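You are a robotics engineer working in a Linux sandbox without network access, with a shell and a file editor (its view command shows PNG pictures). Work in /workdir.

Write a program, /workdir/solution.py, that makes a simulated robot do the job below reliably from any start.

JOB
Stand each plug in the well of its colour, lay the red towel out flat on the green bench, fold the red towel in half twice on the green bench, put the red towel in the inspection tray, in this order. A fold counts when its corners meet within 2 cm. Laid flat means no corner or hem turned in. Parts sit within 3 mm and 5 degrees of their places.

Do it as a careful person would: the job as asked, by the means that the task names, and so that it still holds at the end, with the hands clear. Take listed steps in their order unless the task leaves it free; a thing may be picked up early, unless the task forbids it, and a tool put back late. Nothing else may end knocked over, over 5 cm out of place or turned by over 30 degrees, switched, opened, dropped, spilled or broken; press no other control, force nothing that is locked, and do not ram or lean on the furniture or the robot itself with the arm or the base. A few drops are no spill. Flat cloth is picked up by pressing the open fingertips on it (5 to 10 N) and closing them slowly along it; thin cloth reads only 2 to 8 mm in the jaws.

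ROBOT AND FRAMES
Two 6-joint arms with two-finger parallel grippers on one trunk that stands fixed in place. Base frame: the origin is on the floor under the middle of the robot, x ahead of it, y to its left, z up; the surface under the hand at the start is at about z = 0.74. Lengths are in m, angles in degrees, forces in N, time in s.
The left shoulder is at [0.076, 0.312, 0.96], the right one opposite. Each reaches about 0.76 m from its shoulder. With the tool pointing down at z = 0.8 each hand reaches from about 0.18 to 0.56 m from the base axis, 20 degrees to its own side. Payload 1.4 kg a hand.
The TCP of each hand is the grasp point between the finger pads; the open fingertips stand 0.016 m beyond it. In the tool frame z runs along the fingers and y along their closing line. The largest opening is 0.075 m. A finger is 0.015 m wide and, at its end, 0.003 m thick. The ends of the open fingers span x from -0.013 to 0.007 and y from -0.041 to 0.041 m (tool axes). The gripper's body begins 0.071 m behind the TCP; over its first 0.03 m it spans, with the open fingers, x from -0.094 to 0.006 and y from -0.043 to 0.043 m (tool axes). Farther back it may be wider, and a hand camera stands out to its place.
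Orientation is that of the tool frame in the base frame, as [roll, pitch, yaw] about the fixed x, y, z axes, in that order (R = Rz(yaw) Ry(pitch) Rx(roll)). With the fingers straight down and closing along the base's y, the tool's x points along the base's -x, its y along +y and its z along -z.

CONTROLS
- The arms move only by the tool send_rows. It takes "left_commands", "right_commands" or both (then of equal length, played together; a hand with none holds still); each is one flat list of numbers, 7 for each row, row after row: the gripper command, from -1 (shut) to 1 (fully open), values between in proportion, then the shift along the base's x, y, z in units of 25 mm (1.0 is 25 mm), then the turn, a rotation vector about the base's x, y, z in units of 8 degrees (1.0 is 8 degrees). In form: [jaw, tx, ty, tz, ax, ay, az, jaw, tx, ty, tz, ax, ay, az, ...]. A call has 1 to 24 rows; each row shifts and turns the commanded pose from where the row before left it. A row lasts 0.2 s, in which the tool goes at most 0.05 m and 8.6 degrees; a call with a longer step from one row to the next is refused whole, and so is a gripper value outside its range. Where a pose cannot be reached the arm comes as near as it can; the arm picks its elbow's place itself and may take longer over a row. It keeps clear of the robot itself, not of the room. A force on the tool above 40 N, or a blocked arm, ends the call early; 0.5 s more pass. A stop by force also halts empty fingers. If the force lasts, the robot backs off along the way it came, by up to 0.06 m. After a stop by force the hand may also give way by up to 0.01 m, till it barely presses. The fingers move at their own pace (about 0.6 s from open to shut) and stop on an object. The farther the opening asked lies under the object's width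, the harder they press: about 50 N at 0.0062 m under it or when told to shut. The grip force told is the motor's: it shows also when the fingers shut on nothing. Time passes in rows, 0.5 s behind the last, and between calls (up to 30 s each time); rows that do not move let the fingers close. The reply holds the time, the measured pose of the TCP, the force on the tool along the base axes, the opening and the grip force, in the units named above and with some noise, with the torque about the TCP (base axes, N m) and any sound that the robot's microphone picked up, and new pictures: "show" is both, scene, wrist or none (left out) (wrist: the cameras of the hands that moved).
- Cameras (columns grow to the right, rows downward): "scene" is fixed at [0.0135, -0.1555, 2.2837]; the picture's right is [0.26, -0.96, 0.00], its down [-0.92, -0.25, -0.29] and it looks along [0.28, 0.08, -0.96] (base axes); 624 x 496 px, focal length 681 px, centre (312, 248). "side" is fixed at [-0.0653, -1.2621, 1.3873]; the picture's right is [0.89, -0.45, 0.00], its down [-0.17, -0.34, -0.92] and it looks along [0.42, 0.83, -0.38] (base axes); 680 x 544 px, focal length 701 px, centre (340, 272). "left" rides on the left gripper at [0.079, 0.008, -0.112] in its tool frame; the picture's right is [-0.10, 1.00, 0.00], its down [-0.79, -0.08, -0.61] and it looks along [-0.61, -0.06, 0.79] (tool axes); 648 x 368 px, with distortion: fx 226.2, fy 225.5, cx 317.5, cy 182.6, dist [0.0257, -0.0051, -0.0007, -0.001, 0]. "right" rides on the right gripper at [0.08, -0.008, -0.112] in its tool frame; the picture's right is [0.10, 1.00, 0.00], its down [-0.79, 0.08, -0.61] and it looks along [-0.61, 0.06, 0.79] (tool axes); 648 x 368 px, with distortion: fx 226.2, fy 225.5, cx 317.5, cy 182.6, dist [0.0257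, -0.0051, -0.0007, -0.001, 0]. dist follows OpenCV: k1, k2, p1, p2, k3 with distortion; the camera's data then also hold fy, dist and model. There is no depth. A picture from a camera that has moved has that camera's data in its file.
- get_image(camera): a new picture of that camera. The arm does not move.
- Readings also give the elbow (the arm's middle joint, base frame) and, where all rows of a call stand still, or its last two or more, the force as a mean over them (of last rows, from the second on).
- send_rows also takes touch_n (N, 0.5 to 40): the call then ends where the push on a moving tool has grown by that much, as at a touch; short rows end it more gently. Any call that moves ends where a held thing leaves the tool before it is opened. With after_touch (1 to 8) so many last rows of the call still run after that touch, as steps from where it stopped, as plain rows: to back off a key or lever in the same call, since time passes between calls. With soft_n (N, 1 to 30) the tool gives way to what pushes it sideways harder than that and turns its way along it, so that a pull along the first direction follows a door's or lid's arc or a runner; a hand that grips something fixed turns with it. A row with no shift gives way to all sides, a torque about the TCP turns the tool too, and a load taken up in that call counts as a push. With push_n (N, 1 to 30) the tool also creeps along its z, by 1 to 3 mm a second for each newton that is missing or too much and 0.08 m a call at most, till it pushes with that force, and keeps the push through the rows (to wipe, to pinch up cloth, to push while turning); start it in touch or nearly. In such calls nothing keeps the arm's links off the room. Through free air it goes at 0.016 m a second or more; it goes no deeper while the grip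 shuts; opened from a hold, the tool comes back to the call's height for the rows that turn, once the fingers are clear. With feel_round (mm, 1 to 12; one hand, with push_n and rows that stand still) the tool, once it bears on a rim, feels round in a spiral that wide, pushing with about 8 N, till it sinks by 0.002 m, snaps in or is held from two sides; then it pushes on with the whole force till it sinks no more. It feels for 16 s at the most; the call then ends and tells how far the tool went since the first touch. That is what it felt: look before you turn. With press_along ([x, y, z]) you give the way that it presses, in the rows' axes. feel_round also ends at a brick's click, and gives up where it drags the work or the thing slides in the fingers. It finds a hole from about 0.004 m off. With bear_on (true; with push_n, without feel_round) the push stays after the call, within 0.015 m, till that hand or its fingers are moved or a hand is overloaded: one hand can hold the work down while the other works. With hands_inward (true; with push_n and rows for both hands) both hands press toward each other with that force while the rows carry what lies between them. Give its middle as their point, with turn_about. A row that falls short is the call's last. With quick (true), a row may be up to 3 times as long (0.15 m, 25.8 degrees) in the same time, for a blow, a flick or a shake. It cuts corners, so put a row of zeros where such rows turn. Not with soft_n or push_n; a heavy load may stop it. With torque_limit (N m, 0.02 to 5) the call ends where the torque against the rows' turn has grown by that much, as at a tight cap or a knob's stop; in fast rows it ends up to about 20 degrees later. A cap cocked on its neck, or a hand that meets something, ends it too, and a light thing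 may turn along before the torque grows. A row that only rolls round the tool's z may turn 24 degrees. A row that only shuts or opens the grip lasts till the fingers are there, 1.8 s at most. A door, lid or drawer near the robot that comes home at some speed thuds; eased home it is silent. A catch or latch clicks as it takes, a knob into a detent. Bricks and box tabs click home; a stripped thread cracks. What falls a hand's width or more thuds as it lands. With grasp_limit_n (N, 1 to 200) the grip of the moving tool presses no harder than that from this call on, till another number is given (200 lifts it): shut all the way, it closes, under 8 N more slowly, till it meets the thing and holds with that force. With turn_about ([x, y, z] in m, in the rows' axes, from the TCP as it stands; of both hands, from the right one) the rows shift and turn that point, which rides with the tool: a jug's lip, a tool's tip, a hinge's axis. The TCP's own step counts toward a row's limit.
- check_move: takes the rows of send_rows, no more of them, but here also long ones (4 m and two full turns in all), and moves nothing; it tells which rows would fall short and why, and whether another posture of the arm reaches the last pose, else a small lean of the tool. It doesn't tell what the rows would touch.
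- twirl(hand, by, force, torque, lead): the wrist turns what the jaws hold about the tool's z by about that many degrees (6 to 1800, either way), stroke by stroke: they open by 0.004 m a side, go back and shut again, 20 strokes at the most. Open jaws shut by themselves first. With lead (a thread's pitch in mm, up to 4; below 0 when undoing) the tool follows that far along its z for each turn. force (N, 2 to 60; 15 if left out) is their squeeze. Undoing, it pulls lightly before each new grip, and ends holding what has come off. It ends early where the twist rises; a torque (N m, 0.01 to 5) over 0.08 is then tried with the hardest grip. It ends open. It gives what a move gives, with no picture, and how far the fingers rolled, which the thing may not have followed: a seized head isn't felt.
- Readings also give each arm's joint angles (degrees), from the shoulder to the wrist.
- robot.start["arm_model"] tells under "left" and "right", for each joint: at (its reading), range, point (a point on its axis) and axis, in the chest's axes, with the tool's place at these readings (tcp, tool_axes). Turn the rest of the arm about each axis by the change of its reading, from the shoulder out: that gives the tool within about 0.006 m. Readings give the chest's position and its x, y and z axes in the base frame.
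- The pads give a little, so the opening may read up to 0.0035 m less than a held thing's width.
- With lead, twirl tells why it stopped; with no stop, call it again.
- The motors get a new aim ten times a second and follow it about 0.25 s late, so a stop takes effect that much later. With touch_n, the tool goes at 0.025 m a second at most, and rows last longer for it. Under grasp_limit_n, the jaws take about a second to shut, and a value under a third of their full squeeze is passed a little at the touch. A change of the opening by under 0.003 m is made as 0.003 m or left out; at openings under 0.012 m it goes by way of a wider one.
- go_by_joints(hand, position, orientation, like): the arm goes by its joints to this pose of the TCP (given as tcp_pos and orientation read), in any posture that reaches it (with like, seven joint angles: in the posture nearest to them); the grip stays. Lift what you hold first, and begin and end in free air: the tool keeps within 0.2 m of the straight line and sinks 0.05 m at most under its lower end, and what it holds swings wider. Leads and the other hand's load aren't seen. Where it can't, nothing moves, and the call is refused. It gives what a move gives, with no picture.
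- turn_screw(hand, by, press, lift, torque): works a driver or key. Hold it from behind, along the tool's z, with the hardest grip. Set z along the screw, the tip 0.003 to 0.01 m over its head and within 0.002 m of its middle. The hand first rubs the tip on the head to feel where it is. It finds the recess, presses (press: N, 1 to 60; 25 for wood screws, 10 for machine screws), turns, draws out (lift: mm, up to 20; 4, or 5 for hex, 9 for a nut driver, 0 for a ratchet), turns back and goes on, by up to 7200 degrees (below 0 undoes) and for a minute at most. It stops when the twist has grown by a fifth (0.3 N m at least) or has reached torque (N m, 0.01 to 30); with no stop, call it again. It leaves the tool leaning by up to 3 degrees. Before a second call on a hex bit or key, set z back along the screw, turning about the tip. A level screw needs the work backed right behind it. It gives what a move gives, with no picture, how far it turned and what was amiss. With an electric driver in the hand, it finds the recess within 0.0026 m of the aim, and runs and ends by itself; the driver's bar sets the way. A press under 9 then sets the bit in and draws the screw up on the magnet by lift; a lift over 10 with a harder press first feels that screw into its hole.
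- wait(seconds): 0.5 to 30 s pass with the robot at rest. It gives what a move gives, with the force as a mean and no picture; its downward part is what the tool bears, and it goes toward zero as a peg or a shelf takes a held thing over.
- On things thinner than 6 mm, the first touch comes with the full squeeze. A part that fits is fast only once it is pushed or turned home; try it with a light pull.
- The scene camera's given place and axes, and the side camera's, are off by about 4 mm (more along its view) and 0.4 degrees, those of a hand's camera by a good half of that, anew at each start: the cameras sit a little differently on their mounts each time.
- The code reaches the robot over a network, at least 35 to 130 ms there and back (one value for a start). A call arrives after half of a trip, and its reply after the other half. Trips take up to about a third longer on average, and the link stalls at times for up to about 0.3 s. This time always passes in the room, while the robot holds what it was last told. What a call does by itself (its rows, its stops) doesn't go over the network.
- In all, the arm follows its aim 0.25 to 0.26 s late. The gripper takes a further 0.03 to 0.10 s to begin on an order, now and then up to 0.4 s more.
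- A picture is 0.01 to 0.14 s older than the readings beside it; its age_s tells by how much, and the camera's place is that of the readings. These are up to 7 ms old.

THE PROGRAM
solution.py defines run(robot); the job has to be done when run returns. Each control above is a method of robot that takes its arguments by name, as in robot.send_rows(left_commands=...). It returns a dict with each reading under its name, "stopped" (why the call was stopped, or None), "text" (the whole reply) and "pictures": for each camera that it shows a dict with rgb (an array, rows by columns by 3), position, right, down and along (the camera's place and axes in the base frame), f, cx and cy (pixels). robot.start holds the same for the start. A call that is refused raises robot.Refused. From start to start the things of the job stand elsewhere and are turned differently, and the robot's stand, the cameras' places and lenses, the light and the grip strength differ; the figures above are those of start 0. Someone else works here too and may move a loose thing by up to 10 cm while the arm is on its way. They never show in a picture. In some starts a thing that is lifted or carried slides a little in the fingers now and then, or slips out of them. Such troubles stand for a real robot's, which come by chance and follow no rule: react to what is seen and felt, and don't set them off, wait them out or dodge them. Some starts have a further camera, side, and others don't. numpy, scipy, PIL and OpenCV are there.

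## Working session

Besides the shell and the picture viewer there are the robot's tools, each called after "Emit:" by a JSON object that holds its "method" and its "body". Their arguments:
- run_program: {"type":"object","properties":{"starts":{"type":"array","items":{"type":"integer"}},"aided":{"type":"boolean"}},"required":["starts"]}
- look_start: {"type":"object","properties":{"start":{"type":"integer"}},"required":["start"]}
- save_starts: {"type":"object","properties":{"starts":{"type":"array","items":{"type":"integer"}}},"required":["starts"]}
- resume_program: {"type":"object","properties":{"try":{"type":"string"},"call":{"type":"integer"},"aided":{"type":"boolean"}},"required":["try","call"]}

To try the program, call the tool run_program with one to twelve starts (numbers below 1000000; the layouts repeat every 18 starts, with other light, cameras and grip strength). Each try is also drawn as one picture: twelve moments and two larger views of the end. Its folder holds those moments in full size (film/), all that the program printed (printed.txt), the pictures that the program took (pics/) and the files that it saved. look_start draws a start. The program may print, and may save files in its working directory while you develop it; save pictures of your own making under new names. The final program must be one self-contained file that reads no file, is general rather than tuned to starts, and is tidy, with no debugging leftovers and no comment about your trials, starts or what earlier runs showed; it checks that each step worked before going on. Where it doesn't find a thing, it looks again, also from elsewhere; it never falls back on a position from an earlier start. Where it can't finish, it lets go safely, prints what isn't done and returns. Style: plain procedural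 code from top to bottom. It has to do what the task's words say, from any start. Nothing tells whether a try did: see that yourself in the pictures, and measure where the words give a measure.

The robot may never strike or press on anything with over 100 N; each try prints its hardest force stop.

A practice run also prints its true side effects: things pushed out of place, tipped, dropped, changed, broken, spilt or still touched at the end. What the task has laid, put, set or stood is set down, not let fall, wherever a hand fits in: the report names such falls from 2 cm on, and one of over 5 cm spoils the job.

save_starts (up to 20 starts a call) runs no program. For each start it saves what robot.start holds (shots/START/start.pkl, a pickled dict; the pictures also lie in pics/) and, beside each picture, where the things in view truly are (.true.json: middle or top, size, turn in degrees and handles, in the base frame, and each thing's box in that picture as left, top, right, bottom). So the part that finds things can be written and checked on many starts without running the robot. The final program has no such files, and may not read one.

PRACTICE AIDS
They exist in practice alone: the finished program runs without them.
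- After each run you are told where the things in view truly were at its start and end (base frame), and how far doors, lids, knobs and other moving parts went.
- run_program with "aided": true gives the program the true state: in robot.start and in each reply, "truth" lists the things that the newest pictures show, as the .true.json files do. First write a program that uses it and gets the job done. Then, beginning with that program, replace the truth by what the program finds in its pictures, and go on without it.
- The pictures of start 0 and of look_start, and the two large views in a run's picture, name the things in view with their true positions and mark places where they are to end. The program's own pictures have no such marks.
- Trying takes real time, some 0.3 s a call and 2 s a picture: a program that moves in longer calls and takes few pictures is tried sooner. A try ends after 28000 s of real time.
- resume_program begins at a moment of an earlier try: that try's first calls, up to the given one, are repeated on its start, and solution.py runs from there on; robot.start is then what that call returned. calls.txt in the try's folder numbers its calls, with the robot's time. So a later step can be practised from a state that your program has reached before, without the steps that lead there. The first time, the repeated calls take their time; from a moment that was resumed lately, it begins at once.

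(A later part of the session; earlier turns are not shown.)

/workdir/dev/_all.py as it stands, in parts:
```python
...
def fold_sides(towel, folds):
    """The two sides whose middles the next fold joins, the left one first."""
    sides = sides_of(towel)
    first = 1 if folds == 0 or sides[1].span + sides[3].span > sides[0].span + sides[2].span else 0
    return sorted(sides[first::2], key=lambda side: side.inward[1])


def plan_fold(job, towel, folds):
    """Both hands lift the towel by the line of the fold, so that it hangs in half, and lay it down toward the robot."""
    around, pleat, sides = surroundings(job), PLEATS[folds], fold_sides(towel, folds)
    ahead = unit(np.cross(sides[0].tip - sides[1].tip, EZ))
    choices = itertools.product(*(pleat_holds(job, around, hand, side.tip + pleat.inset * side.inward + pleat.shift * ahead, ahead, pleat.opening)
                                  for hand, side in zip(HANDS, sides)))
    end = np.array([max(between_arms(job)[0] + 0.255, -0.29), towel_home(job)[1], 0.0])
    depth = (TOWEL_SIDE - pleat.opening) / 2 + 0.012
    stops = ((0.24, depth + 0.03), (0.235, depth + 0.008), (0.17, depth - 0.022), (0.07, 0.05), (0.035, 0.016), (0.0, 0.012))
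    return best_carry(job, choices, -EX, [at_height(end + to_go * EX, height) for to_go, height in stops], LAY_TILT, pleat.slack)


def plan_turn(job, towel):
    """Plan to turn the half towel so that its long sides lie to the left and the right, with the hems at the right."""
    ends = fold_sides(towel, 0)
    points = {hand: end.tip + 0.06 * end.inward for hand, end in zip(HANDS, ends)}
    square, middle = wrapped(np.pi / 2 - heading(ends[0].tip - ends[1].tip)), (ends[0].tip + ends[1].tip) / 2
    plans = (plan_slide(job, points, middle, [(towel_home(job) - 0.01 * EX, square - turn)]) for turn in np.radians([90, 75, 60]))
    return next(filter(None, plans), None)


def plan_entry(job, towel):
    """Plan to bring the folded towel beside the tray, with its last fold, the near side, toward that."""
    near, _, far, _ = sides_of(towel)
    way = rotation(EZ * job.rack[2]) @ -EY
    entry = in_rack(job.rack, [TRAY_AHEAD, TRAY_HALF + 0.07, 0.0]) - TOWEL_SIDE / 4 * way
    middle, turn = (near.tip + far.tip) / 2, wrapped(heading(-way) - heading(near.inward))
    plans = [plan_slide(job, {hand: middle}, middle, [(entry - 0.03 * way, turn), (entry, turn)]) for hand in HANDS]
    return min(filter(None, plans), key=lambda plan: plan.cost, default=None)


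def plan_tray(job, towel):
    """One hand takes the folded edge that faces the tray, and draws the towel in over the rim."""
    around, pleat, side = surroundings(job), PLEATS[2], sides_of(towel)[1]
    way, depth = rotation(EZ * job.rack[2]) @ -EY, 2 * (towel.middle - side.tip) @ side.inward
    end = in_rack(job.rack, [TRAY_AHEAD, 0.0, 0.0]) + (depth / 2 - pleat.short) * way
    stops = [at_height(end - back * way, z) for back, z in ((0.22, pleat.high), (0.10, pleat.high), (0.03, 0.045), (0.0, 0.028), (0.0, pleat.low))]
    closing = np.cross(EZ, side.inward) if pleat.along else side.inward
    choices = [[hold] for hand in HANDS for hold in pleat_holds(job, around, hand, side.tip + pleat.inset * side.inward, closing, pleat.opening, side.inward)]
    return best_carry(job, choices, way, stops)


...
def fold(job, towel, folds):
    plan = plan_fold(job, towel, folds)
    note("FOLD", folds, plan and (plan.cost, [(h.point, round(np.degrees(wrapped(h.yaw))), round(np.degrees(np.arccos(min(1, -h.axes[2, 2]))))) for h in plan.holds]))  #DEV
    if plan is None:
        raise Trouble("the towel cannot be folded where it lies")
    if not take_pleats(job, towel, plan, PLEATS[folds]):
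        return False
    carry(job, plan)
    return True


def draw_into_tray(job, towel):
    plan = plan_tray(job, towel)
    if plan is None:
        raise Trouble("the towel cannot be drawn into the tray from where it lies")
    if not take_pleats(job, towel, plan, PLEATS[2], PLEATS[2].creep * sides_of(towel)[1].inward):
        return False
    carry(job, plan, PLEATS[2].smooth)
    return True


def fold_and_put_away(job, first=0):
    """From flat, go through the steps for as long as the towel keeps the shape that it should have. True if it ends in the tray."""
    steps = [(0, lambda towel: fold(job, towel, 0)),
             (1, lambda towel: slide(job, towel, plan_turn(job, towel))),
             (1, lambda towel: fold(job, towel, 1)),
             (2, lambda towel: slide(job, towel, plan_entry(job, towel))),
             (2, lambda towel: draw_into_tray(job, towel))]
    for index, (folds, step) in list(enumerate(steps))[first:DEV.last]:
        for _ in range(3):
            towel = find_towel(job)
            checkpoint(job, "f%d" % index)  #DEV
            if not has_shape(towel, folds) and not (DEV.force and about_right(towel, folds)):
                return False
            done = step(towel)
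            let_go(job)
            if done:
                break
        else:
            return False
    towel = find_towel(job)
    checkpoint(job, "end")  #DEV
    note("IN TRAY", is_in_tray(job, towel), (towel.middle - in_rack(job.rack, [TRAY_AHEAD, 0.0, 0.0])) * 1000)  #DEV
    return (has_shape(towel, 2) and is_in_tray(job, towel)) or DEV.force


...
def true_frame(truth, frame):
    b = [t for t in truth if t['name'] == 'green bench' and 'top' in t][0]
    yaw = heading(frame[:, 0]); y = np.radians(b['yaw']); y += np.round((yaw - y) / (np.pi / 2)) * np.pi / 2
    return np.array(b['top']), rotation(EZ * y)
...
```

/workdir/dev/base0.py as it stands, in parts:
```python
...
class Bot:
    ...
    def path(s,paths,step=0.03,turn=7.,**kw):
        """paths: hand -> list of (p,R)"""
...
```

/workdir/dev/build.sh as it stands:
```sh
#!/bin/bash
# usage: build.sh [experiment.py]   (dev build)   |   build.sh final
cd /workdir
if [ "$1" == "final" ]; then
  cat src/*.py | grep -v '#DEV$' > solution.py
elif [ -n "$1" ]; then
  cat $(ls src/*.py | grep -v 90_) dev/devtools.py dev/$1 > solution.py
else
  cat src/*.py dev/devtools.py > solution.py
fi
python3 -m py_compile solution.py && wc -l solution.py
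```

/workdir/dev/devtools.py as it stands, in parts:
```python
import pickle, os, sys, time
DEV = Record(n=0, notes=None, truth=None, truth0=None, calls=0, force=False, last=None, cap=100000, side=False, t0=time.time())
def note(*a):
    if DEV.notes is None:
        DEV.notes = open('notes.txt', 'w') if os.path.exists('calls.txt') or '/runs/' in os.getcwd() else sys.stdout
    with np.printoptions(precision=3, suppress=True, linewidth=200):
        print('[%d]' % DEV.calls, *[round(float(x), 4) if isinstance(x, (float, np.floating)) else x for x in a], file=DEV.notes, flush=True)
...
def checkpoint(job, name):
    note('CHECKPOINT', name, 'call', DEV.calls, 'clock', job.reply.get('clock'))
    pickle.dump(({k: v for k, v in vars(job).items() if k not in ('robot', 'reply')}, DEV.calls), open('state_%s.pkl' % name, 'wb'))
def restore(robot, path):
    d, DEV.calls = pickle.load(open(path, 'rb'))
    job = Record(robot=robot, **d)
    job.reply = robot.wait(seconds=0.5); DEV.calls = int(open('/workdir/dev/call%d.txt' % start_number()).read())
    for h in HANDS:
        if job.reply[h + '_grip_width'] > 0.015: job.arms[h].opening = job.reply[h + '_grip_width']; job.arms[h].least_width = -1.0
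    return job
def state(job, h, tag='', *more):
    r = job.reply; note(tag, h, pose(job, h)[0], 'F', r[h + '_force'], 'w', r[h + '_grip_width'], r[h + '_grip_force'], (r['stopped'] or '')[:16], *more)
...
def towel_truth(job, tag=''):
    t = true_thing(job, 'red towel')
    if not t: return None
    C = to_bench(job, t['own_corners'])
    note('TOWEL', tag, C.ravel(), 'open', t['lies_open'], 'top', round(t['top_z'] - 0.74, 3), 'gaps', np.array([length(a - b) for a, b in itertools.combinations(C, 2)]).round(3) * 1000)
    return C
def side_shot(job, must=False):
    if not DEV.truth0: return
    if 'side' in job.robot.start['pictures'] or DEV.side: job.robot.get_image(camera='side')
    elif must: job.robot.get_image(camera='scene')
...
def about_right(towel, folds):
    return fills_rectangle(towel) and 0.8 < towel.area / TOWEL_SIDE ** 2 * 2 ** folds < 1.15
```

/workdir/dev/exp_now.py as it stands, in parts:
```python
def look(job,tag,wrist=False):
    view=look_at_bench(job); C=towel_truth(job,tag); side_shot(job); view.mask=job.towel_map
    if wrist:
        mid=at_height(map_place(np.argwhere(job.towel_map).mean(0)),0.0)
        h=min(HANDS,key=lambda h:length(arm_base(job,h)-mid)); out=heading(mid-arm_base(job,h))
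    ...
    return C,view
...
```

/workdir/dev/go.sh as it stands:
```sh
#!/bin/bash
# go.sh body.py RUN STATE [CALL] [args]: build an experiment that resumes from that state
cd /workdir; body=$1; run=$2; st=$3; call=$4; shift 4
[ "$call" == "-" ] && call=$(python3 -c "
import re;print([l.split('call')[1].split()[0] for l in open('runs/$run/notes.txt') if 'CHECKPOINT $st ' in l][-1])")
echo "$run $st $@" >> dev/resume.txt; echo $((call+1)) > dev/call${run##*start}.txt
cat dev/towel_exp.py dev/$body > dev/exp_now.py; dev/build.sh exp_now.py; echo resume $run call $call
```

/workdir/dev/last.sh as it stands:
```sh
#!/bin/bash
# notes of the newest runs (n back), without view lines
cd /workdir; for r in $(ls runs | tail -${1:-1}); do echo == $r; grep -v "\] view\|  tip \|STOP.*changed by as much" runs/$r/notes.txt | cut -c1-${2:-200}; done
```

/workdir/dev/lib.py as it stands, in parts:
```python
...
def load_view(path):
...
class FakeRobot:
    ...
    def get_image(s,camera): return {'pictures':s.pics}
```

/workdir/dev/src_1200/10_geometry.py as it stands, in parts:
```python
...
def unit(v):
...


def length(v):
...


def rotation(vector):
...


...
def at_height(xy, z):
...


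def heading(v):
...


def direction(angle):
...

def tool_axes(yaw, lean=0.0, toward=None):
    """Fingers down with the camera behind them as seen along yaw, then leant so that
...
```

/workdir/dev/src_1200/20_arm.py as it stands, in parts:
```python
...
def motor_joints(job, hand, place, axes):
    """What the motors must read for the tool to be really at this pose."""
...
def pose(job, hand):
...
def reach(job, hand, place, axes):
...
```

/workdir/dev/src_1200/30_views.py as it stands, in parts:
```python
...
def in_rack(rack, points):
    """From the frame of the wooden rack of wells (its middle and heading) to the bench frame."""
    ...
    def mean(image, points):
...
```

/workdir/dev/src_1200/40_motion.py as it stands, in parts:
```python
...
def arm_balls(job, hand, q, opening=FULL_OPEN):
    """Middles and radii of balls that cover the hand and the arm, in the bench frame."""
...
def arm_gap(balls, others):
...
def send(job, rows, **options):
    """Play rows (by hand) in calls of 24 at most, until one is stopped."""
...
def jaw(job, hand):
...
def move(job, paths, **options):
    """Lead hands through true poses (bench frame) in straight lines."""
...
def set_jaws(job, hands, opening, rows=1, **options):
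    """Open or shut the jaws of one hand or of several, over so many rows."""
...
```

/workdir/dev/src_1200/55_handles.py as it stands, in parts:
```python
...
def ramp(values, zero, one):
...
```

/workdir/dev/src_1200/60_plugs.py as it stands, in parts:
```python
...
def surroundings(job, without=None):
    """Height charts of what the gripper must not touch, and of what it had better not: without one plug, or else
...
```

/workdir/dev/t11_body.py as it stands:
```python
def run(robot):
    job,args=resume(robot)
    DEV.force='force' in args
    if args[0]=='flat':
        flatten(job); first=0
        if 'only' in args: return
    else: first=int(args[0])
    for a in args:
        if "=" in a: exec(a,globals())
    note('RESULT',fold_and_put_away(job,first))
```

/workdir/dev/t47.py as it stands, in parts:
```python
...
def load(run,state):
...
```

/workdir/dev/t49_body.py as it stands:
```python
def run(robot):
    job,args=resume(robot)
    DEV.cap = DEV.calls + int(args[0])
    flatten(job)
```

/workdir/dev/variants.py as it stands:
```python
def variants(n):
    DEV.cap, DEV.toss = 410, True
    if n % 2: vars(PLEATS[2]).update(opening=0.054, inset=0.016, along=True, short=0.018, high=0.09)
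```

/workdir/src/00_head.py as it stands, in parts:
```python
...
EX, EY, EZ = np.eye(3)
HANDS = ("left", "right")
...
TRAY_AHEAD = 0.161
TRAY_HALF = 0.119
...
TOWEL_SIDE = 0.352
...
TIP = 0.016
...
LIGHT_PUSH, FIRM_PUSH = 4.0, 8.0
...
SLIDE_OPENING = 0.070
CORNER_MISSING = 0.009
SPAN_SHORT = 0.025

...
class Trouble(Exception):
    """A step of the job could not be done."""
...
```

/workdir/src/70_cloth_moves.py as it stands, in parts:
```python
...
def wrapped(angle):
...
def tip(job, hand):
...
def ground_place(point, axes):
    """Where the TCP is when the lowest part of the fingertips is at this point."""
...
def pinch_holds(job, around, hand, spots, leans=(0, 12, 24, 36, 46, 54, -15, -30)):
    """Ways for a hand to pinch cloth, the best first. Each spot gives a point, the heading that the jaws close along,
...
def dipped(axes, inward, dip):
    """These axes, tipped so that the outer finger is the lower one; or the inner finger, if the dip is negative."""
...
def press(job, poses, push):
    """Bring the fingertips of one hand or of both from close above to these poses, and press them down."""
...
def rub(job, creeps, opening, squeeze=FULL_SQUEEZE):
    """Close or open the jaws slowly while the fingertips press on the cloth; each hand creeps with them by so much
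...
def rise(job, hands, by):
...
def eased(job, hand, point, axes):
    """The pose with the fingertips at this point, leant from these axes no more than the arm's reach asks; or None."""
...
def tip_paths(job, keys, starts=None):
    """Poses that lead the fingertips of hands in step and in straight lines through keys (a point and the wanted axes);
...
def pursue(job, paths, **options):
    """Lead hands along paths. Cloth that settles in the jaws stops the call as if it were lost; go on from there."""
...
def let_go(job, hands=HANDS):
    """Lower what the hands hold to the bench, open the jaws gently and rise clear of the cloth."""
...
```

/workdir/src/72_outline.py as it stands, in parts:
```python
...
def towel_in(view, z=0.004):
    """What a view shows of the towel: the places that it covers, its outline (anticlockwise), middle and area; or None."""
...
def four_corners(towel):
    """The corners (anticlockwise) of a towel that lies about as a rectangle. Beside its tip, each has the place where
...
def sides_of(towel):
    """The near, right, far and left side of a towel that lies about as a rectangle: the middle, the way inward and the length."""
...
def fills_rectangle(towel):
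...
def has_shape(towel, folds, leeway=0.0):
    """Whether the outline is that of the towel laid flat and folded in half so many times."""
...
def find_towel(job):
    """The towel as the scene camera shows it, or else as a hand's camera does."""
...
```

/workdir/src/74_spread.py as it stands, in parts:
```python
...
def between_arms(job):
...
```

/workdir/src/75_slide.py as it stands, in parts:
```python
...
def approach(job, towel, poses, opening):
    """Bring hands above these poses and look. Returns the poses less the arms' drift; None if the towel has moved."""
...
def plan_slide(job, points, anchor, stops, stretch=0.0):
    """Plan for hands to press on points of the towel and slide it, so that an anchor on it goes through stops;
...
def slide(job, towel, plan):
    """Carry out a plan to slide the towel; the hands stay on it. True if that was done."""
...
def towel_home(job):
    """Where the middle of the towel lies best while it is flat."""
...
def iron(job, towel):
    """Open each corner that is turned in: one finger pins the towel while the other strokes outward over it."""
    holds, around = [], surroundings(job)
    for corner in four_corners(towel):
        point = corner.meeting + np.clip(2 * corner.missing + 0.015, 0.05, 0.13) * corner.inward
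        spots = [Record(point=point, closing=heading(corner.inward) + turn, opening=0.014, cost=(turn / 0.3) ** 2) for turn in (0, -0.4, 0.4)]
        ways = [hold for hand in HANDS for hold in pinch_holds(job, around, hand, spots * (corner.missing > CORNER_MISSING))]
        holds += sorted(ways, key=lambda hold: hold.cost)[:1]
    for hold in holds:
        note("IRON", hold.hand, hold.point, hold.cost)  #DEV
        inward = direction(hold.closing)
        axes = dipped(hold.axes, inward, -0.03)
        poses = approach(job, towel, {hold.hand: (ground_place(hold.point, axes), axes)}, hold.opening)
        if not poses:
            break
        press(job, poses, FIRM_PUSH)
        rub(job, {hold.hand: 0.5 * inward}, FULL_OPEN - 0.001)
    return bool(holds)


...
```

```bash
cd /workdir; python3 - <<'EOF'
s=open('src/75_slide.py').read()
s=s.replace('''        ways = [hold for hand in HANDS for hold in pinch_holds(job, around, hand, spots * (corner.missing > CORNER_MISSING))]
        holds += sorted(ways, key=lambda hold: hold.cost)[:1]
''','''        if corner.missing > CORNER_MISSING:
            holds += sorted((hold for hand in HANDS for hold in pinch_holds(job, around, hand, spots)), key=lambda hold: hold.cost)[:1]
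''')
open('src/75_slide.py','w').write(s)
EOF
cat dev/lib.py; cat > dev/t50.py <<'EOF'
import sys; sys.path.insert(0,'/workdir/dev')
from lib import *
np.set_printoptions(precision=1,suppress=True,linewidth=200)
seen=set()
for f in sorted(glob.glob('/workdir/runs/06[45]*/v/*_scene.pkl')):
    d=pickle.load(open(f,'rb')); t=[x for x in d['truth'] or [] if x['name']=='red towel']
    if not t or t[-1]['lies_open']<0.95: continue
    t=t[-1]; key=str(t['own_corners'])
    if key in seen: continue
    seen.add(key); towel=towel_in(load_view(f))
    if not towel or not fills_rectangle(towel): continue
    o,fr=true_frame(d['truth0'],d['frame']); C=(np.array(t['own_corners'])-o)@fr
    cs=four_corners(towel); T=[C[np.argmin(length(C-c.meeting))] for c in cs]
    pairs=list(itertools.combinations(range(4),2))
    print(f[14:25],d['calls'],t['lies_open'],'%.3f'%(towel.area/TOWEL_SIDE**2),'miss',np.array([c.missing for c in cs])*1000,'true',np.array([(x-c.meeting)@c.inward for x,c in zip(T,cs)])*1000,'z',np.array([x[2] for x in T])*1000,'short',np.array([100-100*length(cs[a].meeting-cs[b].meeting)/TOWEL_SIDE/np.sqrt(1+(b-a==2)) for a,b in pairs]))
EOF
dev/go.sh t49_body.py 065_start41 s147 - 130; python3 dev/t50.py
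```

```text
import glob, os
_src=''.join(open(f).read() for f in sorted(glob.glob('/workdir/src/*.py')))+open('/workdir/dev/devtools.py').read()
open('/workdir/dev/_all.py','w').write(_src)
from _all import *
import _all, json
np.set_printoptions(suppress=True,linewidth=200,precision=3)
def load_view(path):
    d=pickle.load(open(path,'rb')); v=Record(**d); v.raw=cv2.imdecode(v.png,1); v.rgb=v.raw[...,::-1].astype(np.float32); add_colours(v); v.hidden=cv2.imdecode(v.hid,0).astype(np.float32) if 'hid' in d else np.zeros_like(v.light); v.job=Record(rack=d.get('rack'),leaflet=d.get('leaflet') and Record(**d['leaflet']),frame=v.frame,origin=v.origin); return v
def sheet(ims,cols,path='/workdir/dev/a.png',scale=1):
    h=max(i.shape[0] for i in ims); w=max(i.shape[1] for i in ims); rows=-(-len(ims)//cols)
    out=np.zeros((rows*h,cols*w,3),np.uint8)
    for k,i in enumerate(ims):
        i=np.clip(i,0,255).astype(np.uint8); i=i if i.ndim==3 else cv2.cvtColor(i,cv2.COLOR_GRAY2BGR)
        out[k//cols*h:k//cols*h+i.shape[0],k%cols*w:k%cols*w+i.shape[1]]=i
    cv2.imwrite(path,out if scale==1 else cv2.resize(out,None,fx=scale,fy=scale,interpolation=cv2.INTER_AREA if scale<1 else cv2.INTER_CUBIC))
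def dots(im,uv,col=(255,0,255),r=1):
    for u in np.reshape(uv,(-1,2)):
        if np.all(np.abs(u)<5000): cv2.circle(im,(int(round(u[0])),int(round(u[1]))),r,col,-1)
class FakeRobot:
    def __init__(s,pics): s.pics=pics
    def get_image(s,camera): return {'pictures':s.pics}
2552 solution.py
resume 065_start41 call 147
064_start23 409 0.98 0.985 miss [5.  1.7 2.8 7. ] true [-1.1 -4.6 -1.7  2.5] z [7. 1. 8. 1.] short [ 1.   1.3 -0.3  2.5  0.2 -0.3]
064_start23 695 0.98 0.981 miss [6.7 7.2 4.8 8. ] true [ 1.9  4.  -0.3  0.1] z [ 6. -1. 14.  1.] short [-0.9  0.  -0.8  2.9  1.6  2. ]
064_start24 578 0.98 0.972 miss [ 0.4  7.3 27.2  6.3] true [-5.9  0.6 31.6 -1. ] z [ 6.  1. 31.  1.] short [ 2.3  1.9  2.1  0.1  0.3 -0.1]
064_start24 638 0.96 0.966 miss [13.1  6.7 29.3  4.6] true [10.8  2.5 45.  -1. ] z [11.  8.  1.  3.] short [ 0.4  2.3  1.8  3.2  0.3 -0.3]
064_start24 652 0.97 0.972 miss [12.   7.4 29.6  9.7] true [10.6  3.1 46.   3.4] z [11.  8.  1.  9.] short [ 0.3  1.8  0.9  1.3 -0.2  0.8]
064_start24 670 0.96 0.957 miss [29.8  8.3 12.1  7.8] true [44.5  2.8  9.8  3.5] z [ 1. 10. 11.  8.] short [-0.2  2.9  3.5  3.8  0.4 -0.6]
064_start25 412 0.98 0.987 miss [ 9.   8.5 11.9  2.8] true [ 1.2  4.5  8.  -3. ] z [ 4.  1. -1.  4.] short [-0.7 -0.1  2.3 -1.1  0.9  1.2]
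064_start25 537 0.98 0.984 miss [13.4 10.5 14.3  0. ] true [ 7.3  5.4  8.  -3.3] z [10.  1. -6. 12.] short [-0.9  0.1  2.5 -0.8  0.9  1.3]
064_start26 402 0.99 0.989 miss [5.8 7.3 4.6 2.5] true [-0.5 -0.7 -3.9 -4.6] z [8. 1. 2. 1.] short [-0.5  0.7  0.5  1.2  0.4  1. ]
064_start27 406 0.97 0.983 miss [3.7 6.5 5.5 3. ] true [ 2.5  1.   0.7 -2.2] z [9. 1. 1. 6.] short [ 1.5  0.3  1.9 -0.   1.5  0.3]
064_start27 528 0.99 0.992 miss [ 5.7  7.7  4.8 10.5] true [-0.7  4.3 -0.2  9.4] z [ 1.  1.  8. 12.] short [ 0.3  0.5  1.2 -0.4  0.  -0. ]
064_start27 690 0.98 0.982 miss [2.3 8.8 7.8 7.8] true [-3.6  4.1  3.4  5. ] z [ 3.  1.  8. 11.] short [ 0.9 -0.1  2.2 -0.1  1.6  0.1]
064_start29 417 0.98 0.979 miss [10.8  1.8 18.3 11.3] true [ 6.2 -2.4 19.1  4.7] z [ 1.  7. 10. 12.] short [ 1.7  0.4  0.8  1.1  1.1 -0.5]
064_start31 546 0.96 0.956 miss [5.7 9.5 7.4 8.7] true [ 0.2 10.5 -1.6  1.8] z [ 1. 10.  3.  1.] short [1.1 0.2 1.6 4.1 4.  1.5]
064_start31 606 0.98 0.973 miss [13.5  5.3 10.4  5.6] true [ 7.8 -1.7 15.2 -2.5] z [ 1.  1. 14.  1.] short [0.5 1.6 1.6 2.2 0.8 0.5]
064_start32 350 0.97 0.967 miss [ 8.6 13.   8.1  3.7] true [ 1.9 12.1  1.6 -4.5] z [ 1. 12.  1.  1.] short [ 0.2 -0.4  3.6  0.7  3.   0.6]
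064_start32 383 0.98 0.982 miss [ 7.6  7.9  8.6 12.6] true [0.7 6.4 4.5 7.8] z [ 2. 15. 11.  1.] short [ 2.3 -0.6  0.2  0.   1.7 -0.4]
064_start35 385 0.98 0.968 miss [ 3.7  0.2  5.3 13.6] true [-2.3 -7.5 -2.5 12.3] z [3. 4. 5. 9.] short [1.2 1.7 0.2 4.4 1.7 0.8]
064_start35 421 0.99 0.983 miss [ 8.2 10.5  3.1  8.8] true [ 1.1  3.3 -4.5  4.3] z [1. 0. 1. 1.] short [-0.4  1.3  0.5  1.3  0.3  1.7]
064_start37 510 0.99 0.992 miss [ 4.7  5.9  4.5 11.8] true [ 0.2  0.8 -4.2  8.8] z [1. 1. 2. 1.] short [-0.4  0.2  1.3  0.8  0.4 -0.6]
064_start37 675 0.97 0.968 miss [10.3  7.8 11.4  4.9] true [ 5.6  0.5  7.1 -0.9] z [1. 1. 1. 4.] short [ 2.2  3.   2.7  0.7 -0.3 -0.3]
065_start36 213 0.99 0.978 miss [ 6.  10.1 13.1  4.1] true [ 2.8  3.7  7.1 -4.1] z [ 1.  1. 14.  2.] short [-0.2  2.3  0.9  0.7 -0.6  2. ]
065_start36 406 0.97 0.969 miss [ 7.1 14.5 11.7  9.2] true [-2.2 16.1  3.6  7.7] z [ 1. 11.  4.  1.] short [ 2.7 -0.   2.6 -0.6  2.6  0.4]
065_start38 209 0.95 0.940 miss [ 26.6   8.1  19.  -24. ] true [ 25.6   1.3  11.6 -26.7] z [10.  1.  7.  1.] short [-7.6 -5.4 11.6 -5.3 11.2  9.3]
065_start38 227 0.95 0.939 miss [ 26.4   8.2  18.6 -21.3] true [25.9  1.3 11.2 -4.3] z [10.  1.  7.  1.] short [-7.7 -5.4 11.4 -5.2 11.1  9.6]
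065_start38 295 0.98 0.975 miss [ 9.1  5.4 16.9  7. ] true [ 3.  -1.5 12.6  0.9] z [10.  4.  8. 12.] short [0.7 1.9 2.6 0.4 0.2 0.5]
065_start40 197 0.97 0.975 miss [14.1  6.7 30.9  7.2] true [14.4 -1.6 67.5  0.9] z [9. 1. 1. 2.] short [-1.   0.7 -0.9  2.7  0.5  1.6]
065_start40 231 0.97 0.972 miss [30.9  5.9 18.2  9.1] true [66.6  0.4 12.8  2.2] z [ 1.  2.  9. 12.] short [ 0.3  0.7  1.9  1.   0.5 -0.7]
065_start40 355 0.99 0.992 miss [16.   6.9  9.6  7.7] true [12.   2.2  1.   0.2] z [ 9.  1. 10.  1.] short [-0.7  0.4  2.1 -0.6 -0.2 -0.4]
065_start40 403 1.0 0.996 miss [16.3  6.7 13.   9.2] true [10.5  1.9  9.2  2.1] z [ 9.  1. 18.  1.] short [-0.4  0.3 -0.7  1.2 -0.7 -0.9]
065_start41 146 0.96 0.959 miss [ 5.6  2.4 33.4  5.2] true [-2.7 -3.7 33.1 -3. ] z [ 1.  1. 30.  1.] short [2.2 2.5 2.6 1.3 0.6 0.2]
065_start42 297 0.97 0.975 miss [10.7 10.9  7.4  5.2] true [ 4.   8.6 -2.4 -1.2] z [ 1. 13.  1.  5.] short [-0.9 -0.2  1.5  0.7  2.2  2.7]
065_start44 341 0.99 0.991 miss [ 7.1 10.9 11.3 15.4] true [ 2.7  8.9  6.5 12.5] z [11. 16.  1. 14.] short [ 1.4  0.1  1.2 -0.9  0.1 -1.2]
065_start53 354 0.96 0.960 miss [ 9.3 13.3  6.3 24.4] true [ 4.8 10.6  1.2 22.7] z [ 8. 12.  8. 28.] short [-0.8  1.8  1.8  4.   1.3  1.2]
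065_start53 388 0.99 0.987 miss [ 7.  16.   8.5 25.4] true [ 3.8  7.6  2.  27. ] z [ 9.  6.  8. 29.] short [ 0.4 -0.1 -0.6  2.3  0.4 -1.4]
```

```bash
cd /workdir; sed -i 's/^CORNER_MISSING = 0.009/CORNER_MISSING = 0.011/; s/^SPAN_SHORT = 0.025/SPAN_SHORT = 0.022/' src/00_head.py; dev/go.sh t49_body.py 065_start41 s147 - 130
```

```text
2552 solution.py
resume 065_start41 call 147
```

Emit:
{"method": "resume_program", "body": {"try": "065_start41", "call": 147, "aided": true}}

```text
start 41: the program ran to its end; ended at 332 s after 34 calls; force stops 0; side effects: kt white on the floor; kt yellow on the floor; kt orange on the floor; kt green on the floor; kt blue on the floor; kt black on the floor; picture: runs/068_start41/film.png
truly, at the start (base frame, m): white setting plug middle [0.359, 0.187, 0.768], turned -33.0 degrees; yellow setting plug middle [0.316, 0.2, 0.768], turned -112.0 degrees; orange setting plug middle [0.542, 0.149, 0.768], turned 27.0 degrees; green setting plug middle [0.463, 0.13, 0.768], turned -95.0 degrees; blue setting plug middle [0.477, 0.247, 0.768], turned -91.0 degrees; black setting plug middle [0.356, 0.131, 0.768], turned -125.0 degrees; red towel middle [0.462, -0.087, 0.76], its own corners [[0.484, -0.096, 0.741], [0.523, -0.2, 0.755], [0.392, -0.033, 0.741], [0.467, 0.024, 0.741]], 21% lying open; green bench top [0.598, -0.18, 0.74], turned -90.0 degrees; inspection tray top [0.497, -0.47, 0.744], turned -90.0 degrees; inspection tray middle [0.458, -0.47, 0.752], turned -90.0 degrees
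truly, at the end (base frame, m): yellow setting plug middle [0.302, 0.302, 0.01], turned 57.0 degrees; red towel middle [0.426, -0.029, 0.741], its own corners [[0.273, 0.167, 0.741], [0.626, 0.119, 0.741], [0.579, -0.228, 0.741], [0.227, -0.18, 0.741]], 99% lying open; green bench top [0.598, -0.18, 0.74], turned -90.0 degrees; inspection tray top [0.497, -0.47, 0.744], turned -90.0 degrees; inspection tray middle [0.458, -0.47, 0.752], turned -90.0 degrees
```

```bash
cd /workdir; dev/last.sh 1 220 | grep -v wrong
```

```text
== 068_start41
[149] TOWEL look [-0.328  0.345  0.001  0.018  0.302  0.001 -0.014 -0.046  0.001 -0.338  0.019  0.03 ] open 0.96 top 0.03 gaps [349. 501. 327. 349. 456. 332.]
[150] CHECKPOINT s150 call 150 clock 284.4
[150] FLAT 0.959 (array([ 5.524,  2.287, 33.723,  5.18 ]), array([2.6  , 2.49 , 2.226, 1.292, 0.638, 0.106]))
[150] IRON right [-0.298  0.048  0.   ] 0.4314
[157] pinched right [-0.318  0.038  0.017] F [2.6, 2.4, 9.1] w 0.0738 0.0  [-0.319  0.038  0.001]
[160] TOWEL look [-0.328  0.345  0.001  0.018  0.302  0.001 -0.015 -0.047  0.001 -0.366  0.003  0.005] open 0.97 top 0.009 gaps [349. 502. 344. 351. 487. 355.]
[161] CHECKPOINT s161 call 161 clock 301.4
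[161] FLAT 0.964 (array([6.   , 1.522, 3.24 , 6.145]), array([2.935, 2.752, 2.367, 2.084, 0.718, 0.071]))
[161] STRETCH 0.0293 [array([-0.03 ,  0.263,  0.   ]), array([-0.317,  0.039,  0.   ])]
[174] slide 1.7802 {'left': np.float64(0.0007890296986817376), 'right': np.float64(0.0010309406049649437)}
[175] slid left [-0.021  0.274  0.023] F [-4.8, 1.9, 3.9] w 0.0698 0.1 
[175] slid right [-0.324  0.036  0.02 ] F [0.8, -0.7, 8.4] w 0.0701 0.1 
[180] TOWEL look [-0.325  0.347  0.001  0.028  0.299  0.001 -0.019 -0.048  0.001 -0.371  0.     0.001] open 0.99 top 0.008 gaps [356. 500. 350. 350. 499. 355.]
[181] CHECKPOINT s181 call 181 clock 331.8
[181] FLAT 0.99 (array([5.308, 5.019, 6.699, 2.902]), array([ 1.473,  1.118,  0.721, -0.02 , -0.239, -0.432]))
```

```bash
cd /workdir; cp src/76_fold.py dev/76_pleat_version.py; cat > src/76_fold.py <<'EOF'


# ---------------------------------------------------------------- folding the towel and putting it away

# For each fold and for the way into the tray: how wide the jaws begin, how far inside the edge the inner finger stands,
# how the hand dips, the squeeze, and the least and the most that the jaws read with all layers in them.
GRIPS = (Record(opening=0.036, depth=0.028, dip=0.04, squeeze=200, least=0.0009, most=0.02, shift=0.004, slack=0.002, tilt=46, smooth=False, low=0.012),
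         Record(opening=0.040, depth=0.031, dip=0.06, squeeze=200, least=0.002, most=0.02, shift=0.004, slack=0.002, tilt=46, smooth=False, low=0.012),
         Record(opening=0.044, depth=0.030, dip=0.10, squeeze=200, least=0.003, most=0.02, shift=0.0, slack=0.0, tilt=0, smooth=True, short=0.030, high=0.07, low=0.012))


def edge_holds(job, around, hand, side, grip, ahead):
    """Ways to pinch the middle of a side, with all leans that will do: one finger pins it, the other sweeps its edge up."""
    point = side.tip + (grip.depth - grip.opening / 2) * side.inward + grip.shift * ahead
    spot = Record(point=point, closing=heading(side.inward), facing=heading(ahead), opening=grip.opening, cost=0.0)
    holds = [hold for lean in (0, 12, 22, 30, 38, 46, 54) for hold in pinch_holds(job, around, hand, [spot], [lean])]
    return [Record(**{**vars(hold), "axes": dipped(hold.axes, side.inward, grip.dip)}) for hold in holds]


def hold_pose(hold):
    return ground_place(hold.point, hold.axes), hold.axes


def carry_keys(holds, way, stops, grip):
    """Keys that lift an edge to the first stop's height, turn it square to a way, and lead it through the stops.
    The fingers tilt to point back along the way. Two hands leave some slack between them."""
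    turned = rotation(EZ * wrapped(2 * (heading(way) - holds[0].facing)) / 2)
    tips = [hold_pose(hold)[0] + TIP * hold.axes[:, 2] + grip.opening / 2 * direction(hold.closing) for hold in holds]
    middle, keys = np.mean(tips, 0), {}
    for hold, point in zip(holds, tips):
        aside = at_height(point - middle - grip.slack / 2 * unit(point - middle), 0.0)
        keys[hold.hand] = [(at_height(middle + aside, height), hold.axes) for height in (0.04, stops[0][2])]
        keys[hold.hand] += [(stop + turned @ aside, rotation(np.cross(EZ, way) * np.radians(grip.tilt)) @ turned @ hold.axes) for stop in stops]
    return keys


def best_carry(job, choices, way, stops, grip):
    """The best plan to lead the towel through stops, from choices of holds for one hand or for both; or None."""
    plans = []
    for holds in choices:
        keys = carry_keys(holds, way, stops, grip)
        strain = sum(ramp(reach(job, hand, point - TIP * axes[:, 2], axes), 6, -30) for hand in keys for point, axes in keys[hand][1::2])
        balls = [arm_balls(job, hold.hand, motor_joints(job, hold.hand, *hold_pose(hold)), hold.opening) for hold in holds]
        gap = arm_gap(*balls) if len(balls) == 2 else 1.0
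        if gap > 0.004:
            plans.append(Record(cost=sum(hold.cost for hold in holds) + 6 * strain + 4 * ramp(gap, 0.02, 0.004),
                                holds=holds, way=way, keys=keys, starts={hold.hand: hold_pose(hold) for hold in holds}))
    for plan in sorted(plans, key=lambda plan: plan.cost)[:40]:
        plan.paths = tip_paths(job, plan.keys, {hand: eased(job, hand, at_height(keys[0][0], 0.005), keys[0][1]) for hand, keys in plan.keys.items()})
        if plan.paths:
            return plan
    return None


def take_edges(job, towel, plan, grip):
    """Pinch the edges of a plan. If a hand lacks a layer, they are smoothed out again. True if they are held."""
    poses = approach(job, towel, plan.starts, grip.opening)
    if not poses:
        return False
    creeps = {hold.hand: 0.5 * direction(hold.closing) for hold in plan.holds}
    press(job, poses, FIRM_PUSH)
    rub(job, creeps, 0.0, grip.squeeze)
    side_shot(job, True); towel_truth(job, "pleat"); [job.robot.get_image(camera=hand) for hand in poses if DEV.wrist]  #DEV
    if all(grip.least < job.reply[hand + "_grip_width"] < grip.most for hand in poses):
        return True
    rub(job, creeps, grip.opening + 0.01)
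    return False


def carry(job, plan, grip):
    """Lift the edges that the hands hold, lead them along a plan's paths and let go."""
    hands, across = list(plan.paths), direction(plan.holds[0].closing)
    offsets = {hand: (tip(job, hand) - plan.keys[hand][0][0]) @ across * across for hand in hands}
    heights = np.array([place[2] + TIP * axes[2, 2] for place, axes in plan.paths[hands[0]]])
    top = np.flatnonzero(heights > heights.max() - 0.002)[-1] + 1
    for part, rest in ((slice(top), 5), (slice(top, None), 1)):
        pursue(job, {hand: [(place + offsets[hand], axes) for place, axes in plan.paths[hand][part]] for hand in hands}, speed=0.08, rest=rest)
        [state(job, hand, "  carried", tip(job, hand), np.degrees(np.arcsin(pose(job, hand)[1][:, 2] @ plan.way))) for hand in hands]  #DEV
        side_shot(job, True); towel_truth(job, "carried")  #DEV
    if grip.smooth:
        send(job, {hand: [[jaw(job, hand), 0, 0, 0, 0, 0, 0]] * 5 for hand in hands}, push_n=FIRM_PUSH, press_along=[0, 0, -1])
        inward = {hand: unit(at_height(pose(job, hand)[1] @ plan.starts[hand][1].T @ direction(hold.closing), 0.0)) for hand, hold in zip(hands, plan.holds)}
        rub(job, {hand: 0.5 * inward[hand] for hand in hands}, grip.opening + 0.01)
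        return rise(job, hands, 0.07)
    set_jaws(job, hands, 0.02, rows=2)
    ends = {hand: pose(job, hand) for hand in hands}
    move(job, {hand: [(place + 0.02 * plan.way + up * EZ, axes) for up in (0.012, 0.07)] for hand, (place, axes) in ends.items()}, speed=0.06)


def fold_sides(towel, folds):
    """The two sides whose middles the next fold joins, the left one first."""
    sides = sides_of(towel)
    first = 1 if folds == 0 or sides[1].span + sides[3].span > sides[0].span + sides[2].span else 0
    return sorted(sides[first::2], key=lambda side: side.inward[1])


def plan_fold(job, towel, folds):
    """Both hands lift the towel by the line of the fold, so that it hangs in half, and lay it down toward the robot."""
    around, grip, sides = surroundings(job), GRIPS[folds], fold_sides(towel, folds)
    ahead = unit(np.cross(sides[0].tip - sides[1].tip, EZ))
    choices = itertools.product(*(edge_holds(job, around, hand, side, grip, ahead) for hand, side in zip(HANDS, sides)))
    end = np.array([max(between_arms(job)[0] + 0.255, -0.29), towel_home(job)[1], 0.0])
    depth = TOWEL_SIDE / 2
    stops = ((0.24, depth + 0.03), (0.235, depth + 0.008), (0.17, depth - 0.022), (0.07, 0.05), (0.035, grip.low + 0.004), (0.0, grip.low))
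    return best_carry(job, choices, -EX, [at_height(end + to_go * EX, height) for to_go, height in stops], grip)


def plan_turn(job, towel):
    """Plan to turn the half towel so that its long sides lie to the left and the right, with the hems at the right."""
    ends = fold_sides(towel, 0)
    points = {hand: end.tip + 0.06 * end.inward for hand, end in zip(HANDS, ends)}
    square, middle = wrapped(np.pi / 2 - heading(ends[0].tip - ends[1].tip)), (ends[0].tip + ends[1].tip) / 2
    plans = (plan_slide(job, points, middle, [(towel_home(job) - 0.01 * EX, square - turn)]) for turn in np.radians([90, 75, 60]))
    return next(filter(None, plans), None)


def plan_entry(job, towel):
    """Plan to bring the folded towel beside the tray, with its last fold, the near side, toward that."""
    near, _, far, _ = sides_of(towel)
    way = rotation(EZ * job.rack[2]) @ -EY
    entry = in_rack(job.rack, [TRAY_AHEAD, TRAY_HALF + 0.07, 0.0]) - TOWEL_SIDE / 4 * way
    middle, turn = (near.tip + far.tip) / 2, wrapped(heading(-way) - heading(near.inward))
    plans = [plan_slide(job, {hand: middle}, middle, [(entry - 0.03 * way, turn), (entry, turn)]) for hand in HANDS]
    return min(filter(None, plans), key=lambda plan: plan.cost, default=None)


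def plan_tray(job, towel):
    """One hand takes the folded edge that faces the tray, and draws the towel in over the rim."""
    around, grip, side = surroundings(job), GRIPS[2], sides_of(towel)[1]
    way, depth = rotation(EZ * job.rack[2]) @ -EY, 2 * (towel.middle - side.tip) @ side.inward
    end = in_rack(job.rack, [TRAY_AHEAD, 0.0, 0.0]) + (depth / 2 - grip.short) * way
    stops = [at_height(end - back * way, z) for back, z in ((0.22, grip.high), (0.10, grip.high), (0.03, 0.045), (0.0, 0.028), (0.0, grip.low))]
    choices = [[hold] for hand in HANDS for hold in edge_holds(job, around, hand, side, grip, side.inward)]
    return best_carry(job, choices, way, stops, grip)


def is_in_tray(job, towel):
    local = (towel.outline - in_rack(job.rack, [TRAY_AHEAD, 0.0, 0.0])) @ rotation(EZ * job.rack[2])
    return np.abs(local).max() < TRAY_HALF + 0.004


def fold(job, towel, folds):
    plan = plan_fold(job, towel, folds)
    note("FOLD", folds, plan and (plan.cost, [(h.point, round(np.degrees(wrapped(h.yaw))), round(np.degrees(np.arccos(min(1, -h.axes[2, 2]))))) for h in plan.holds]))  #DEV
    if plan is None:
        raise Trouble("the towel cannot be folded where it lies")
    if not take_edges(job, towel, plan, GRIPS[folds]):
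        return False
    carry(job, plan, GRIPS[folds])
    return True


def draw_into_tray(job, towel):
    plan = plan_tray(job, towel)
    if plan is None:
        raise Trouble("the towel cannot be drawn into the tray from where it lies")
    if not take_edges(job, towel, plan, GRIPS[2]):
        return False
    carry(job, plan, GRIPS[2])
    return True


def fold_and_put_away(job, first=0):
    """From flat, go through the steps for as long as the towel keeps the shape that it should have. True if it ends in the tray."""
    steps = [(0, lambda towel: fold(job, towel, 0)),
             (1, lambda towel: slide(job, towel, plan_turn(job, towel))),
             (1, lambda towel: fold(job, towel, 1)),
             (2, lambda towel: slide(job, towel, plan_entry(job, towel))),
             (2, lambda towel: draw_into_tray(job, towel))]
    for index, (folds, step) in list(enumerate(steps))[first:DEV.last]:
        for _ in range(3):
            towel = find_towel(job)
            checkpoint(job, "f%d" % index)  #DEV
            if not has_shape(towel, folds) and not (DEV.force and about_right(towel, folds)):
                return False
            done = step(towel)
            let_go(job)
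            if done:
                break
        else:
            return False
    towel = find_towel(job)
    checkpoint(job, "end")  #DEV
    note("IN TRAY", is_in_tray(job, towel), (towel.middle - in_rack(job.rack, [TRAY_AHEAD, 0.0, 0.0])) * 1000)  #DEV
    return (has_shape(towel, 2) and is_in_tray(job, towel)) or DEV.force
EOF
sed -i 's/side=False, t0/side=False, wrist=False, t0/' dev/devtools.py; sed -i 's/PLEATS/GRIPS/g' dev/batch_tail.py dev/variants.py
cat > dev/t51.py <<'EOF'
import sys; sys.path.insert(0,'/workdir/dev')
from t47 import *
for run,st,f in (('068_start41','s181',0),('065_start42','f2',1),('065_start36','f2',1),('039_start5','f2',1),('064_start23','f2',1)):
    job,towel=load(run,st); t=time.time(); p=plan_fold(job,towel,f)
    print(run,p and (p.cost,[(h.point,round(np.degrees(wrapped(h.yaw))),round(np.degrees(np.arccos(-h.axes[2,2])))) for h in p.holds], [[round(np.degrees(np.arcsin(a[0,2]))) for _,a in p.paths[h][::4]] for h in HANDS]),time.time()-t)
EOF
python3 dev/t51.py
```

```text
068_start41 (np.float64(0.6708994617522639), [(array([-0.146,  0.314,  0.   ]), -8, 12), (array([-0.192, -0.012,  0.   ]), -7, 2)], [[12, 12, 16, 35, 53, 58, 58, 46, 27], [0, 0, 5, 23, 41, 46, 46, 39, 19]]) 0.4607810974121094
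065_start42 None 1.4610884189605713
065_start36 None 1.495072364807129
039_start5 None 1.5231025218963623
064_start23 None 1.4203310012817383
```

```bash
cd /workdir; cat > dev/t52.py <<'EOF'
import sys; sys.path.insert(0,'/workdir/dev')
from t47 import *
job,towel=load('065_start42','f2')
for W in (0.114,0.133,0.145):
  for lean in ((0,0),(12,12),(30,30),(46,46),(0,30),(12,46)):
    for dip in (0.06,0.2):
        B=[]
        for h,s,l in zip(HANDS,(1,-1),lean):
            axes=dipped(tool_axes(0,np.radians(l)),-s*EY,dip); q=motor_joints(job,h,ground_place(np.array([-0.147,0.09+s*W/2,0]),axes),axes); B.append(arm_balls(job,h,q,0.01))
        D=length(B[0][0][:,None]-B[1][0])-B[0][1][:,None]-B[1][1]; i=np.unravel_index(D.argmin(),D.shape)
        print(W,lean,dip,round(D.min()*1000),tuple(map(int,i)),end=' | ')
    print()
EOF
python3 dev/t52.py
```

```text
0.114 (0, 0) 0.06 -2 (14, 14) | 0.114 (0, 0) 0.2 43 (10, 10) | 
0.114 (12, 12) 0.06 -4 (14, 14) | 0.114 (12, 12) 0.2 46 (10, 10) | 
0.114 (30, 30) 0.06 -9 (14, 14) | 0.114 (30, 30) 0.2 48 (10, 10) | 
0.114 (46, 46) 0.06 -12 (14, 14) | 0.114 (46, 46) 0.2 40 (14, 14) | 
0.114 (0, 30) 0.06 19 (16, 14) | 0.114 (0, 30) 0.2 54 (10, 10) | 
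0.114 (12, 46) 0.06 33 (10, 10) | 0.114 (12, 46) 0.2 60 (10, 10) | 
0.133 (0, 0) 0.06 19 (14, 14) | 0.133 (0, 0) 0.2 62 (10, 10) | 
0.133 (12, 12) 0.06 16 (14, 14) | 0.133 (12, 12) 0.2 65 (10, 10) | 
0.133 (30, 30) 0.06 11 (14, 14) | 0.133 (30, 30) 0.2 67 (10, 10) | 
0.133 (46, 46) 0.06 8 (14, 14) | 0.133 (46, 46) 0.2 61 (14, 14) | 
0.133 (0, 30) 0.06 37 (16, 14) | 0.133 (0, 30) 0.2 72 (10, 10) | 
0.133 (12, 46) 0.06 50 (10, 10) | 0.133 (12, 46) 0.2 77 (10, 10) | 
0.145 (0, 0) 0.06 32 (14, 14) | 0.145 (0, 0) 0.2 74 (10, 10) | 
0.145 (12, 12) 0.06 30 (14, 14) | 0.145 (12, 12) 0.2 77 (10, 10) | 
0.145 (30, 30) 0.06 25 (14, 14) | 0.145 (30, 30) 0.2 79 (10, 10) | 
0.145 (46, 46) 0.06 21 (14, 14) | 0.145 (46, 46) 0.2 74 (14, 14) | 
0.145 (0, 30) 0.06 48 (16, 14) | 0.145 (0, 30) 0.2 83 (10, 10) | 
0.145 (12, 46) 0.06 61 (10, 10) | 0.145 (12, 46) 0.2 88 (10, 10) | 
```

```bash
cd /workdir; python3 - <<'EOF'
s=open('src/76_fold.py').read()
s=s.replace("Record(opening=0.036, depth=0.028, dip=0.04","Record(opening=0.032, depths=(0.023, 0.023), dip=0.04")
s=s.replace("Record(opening=0.040, depth=0.031, dip=0.06","Record(opening=0.036, depths=(0.018, 0.027), dip=0.07")
s=s.replace("Record(opening=0.044, depth=0.030, dip=0.10","Record(opening=0.040, depths=(0.028, 0.028), dip=0.10")
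s=s.replace("(grip.depth - grip.opening / 2)","(grip.depths[HANDS.index(hand)] - grip.opening / 2)")
open('src/76_fold.py','w').write(s)
EOF
python3 dev/t51.py; dev/go.sh t11_body.py 068_start41 s181 - 0 force DEV.last=3 DEV.wrist=True
```

```text
068_start41 (np.float64(0.6654387362029839), [(array([-0.146,  0.317,  0.   ]), -8, 12), (array([-0.192, -0.015,  0.   ]), -7, 2)], [[12, 12, 16, 35, 53, 58, 58, 51, 33], [0, 0, 5, 23, 41, 46, 46, 41, 23]]) 0.5263125896453857
065_start42 None 1.8206164836883545
065_start36 None 1.6853389739990234
039_start5 None 1.7426037788391113
064_start23 None 1.8140106201171875
2558 solution.py
resume 068_start41 call 181
```

```bash
cd /workdir; cat > dev/t52.py <<'EOF'
import sys; sys.path.insert(0,'/workdir/dev')
from t47 import *
job,towel=load('065_start42','f2')
around, grip, sides = surroundings(job), GRIPS[1], fold_sides(towel, 1)
ahead = unit(np.cross(sides[0].tip - sides[1].tip, EZ)); print([(s.tip,s.inward) for s in sides])
H=[edge_holds(job, around, hand, side, grip, ahead) for hand, side in zip(HANDS, sides)]
for hs in H: print([(round(h.cost,1),round(np.degrees(wrapped(h.yaw))),round(np.degrees(np.arccos(-h.axes[2,2])))) for h in hs])
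end = np.array([max(between_arms(job)[0] + 0.255, -0.29), towel_home(job)[1], 0.0]); depth=0.176
stops = ((0.24, depth + 0.03), (0.235, depth + 0.008), (0.17, depth - 0.022), (0.07, 0.05), (0.035, grip.low + 0.004), (0.0, grip.low))
keys=carry_keys([H[0][0],H[1][0]],-EX,[at_height(end + to_go * EX, height) for to_go, height in stops],grip)
for k in zip(*keys.values()):
    P=[eased(job,h,*x) for h,x in zip(HANDS,k)]
    print(k[0][0],k[1][0],[p and p[1][:,2] for p in P], all(P) and arm_gap(*[arm_balls(job,h,motor_joints(job,h,*p),0.01) for h,p in zip(HANDS,P)]))
EOF
python3 dev/t52.py
```

```text
[(array([-0.154,  0.178,  0.   ]), array([ 0.063, -0.998,  0.   ])), (array([-0.143,  0.005,  0.   ]), array([-0.079,  0.997,  0.   ]))]
[(np.float64(0.2), 4, 4), (np.float64(0.7), 4, 13), (np.float64(1.9), 4, 22), (np.float64(3.4), 4, 30), (np.float64(6.3), 4, 38), (np.float64(9.0), 4, 46)]
[(np.float64(0.2), 5, 4), (np.float64(0.7), 5, 13), (np.float64(1.8), 5, 22), (np.float64(3.2), 5, 30), (np.float64(5.2), 5, 38), (np.float64(7.9), 5, 46)]
[-0.15   0.159  0.04 ] [-0.143  0.033  0.04 ] [array([ 0.004, -0.07 , -0.998]), array([-0.006,  0.07 , -0.998])] 0.015224631696007365
[-0.15   0.159  0.206] [-0.143  0.033  0.206] [array([ 0.004, -0.07 , -0.998]), array([-0.006,  0.07 , -0.998])] 0.017098459391588702
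[0.045 0.146 0.206] [0.044 0.02  0.206] [array([ 0.718, -0.07 , -0.693]), array([ 0.717,  0.07 , -0.694])] 0.031090522872807967
[0.04  0.146 0.184] [0.039 0.02  0.184] [array([ 0.718, -0.07 , -0.693]), array([ 0.717,  0.07 , -0.694])] 0.030820498937973805
[-0.025  0.146  0.154] [-0.026  0.02   0.154] [array([ 0.718, -0.07 , -0.693]), array([ 0.717,  0.07 , -0.694])] 0.028484602578296388
[-0.125  0.146  0.05 ] [-0.126  0.02   0.05 ] [array([ 0.718, -0.07 , -0.693]), array([ 0.717,  0.07 , -0.694])] 0.011567315739591313
[-0.16   0.146  0.016] [-0.161  0.02   0.016] [array([ 0.558, -0.07 , -0.827]), array([ 0.498,  0.071, -0.864])] 0.004794021265562234
[-0.195  0.146  0.012] [-0.196  0.02   0.012] [array([ 0.173, -0.068, -0.982]), array([ 0.172,  0.071, -0.982])] 0.0038965774070794656
```

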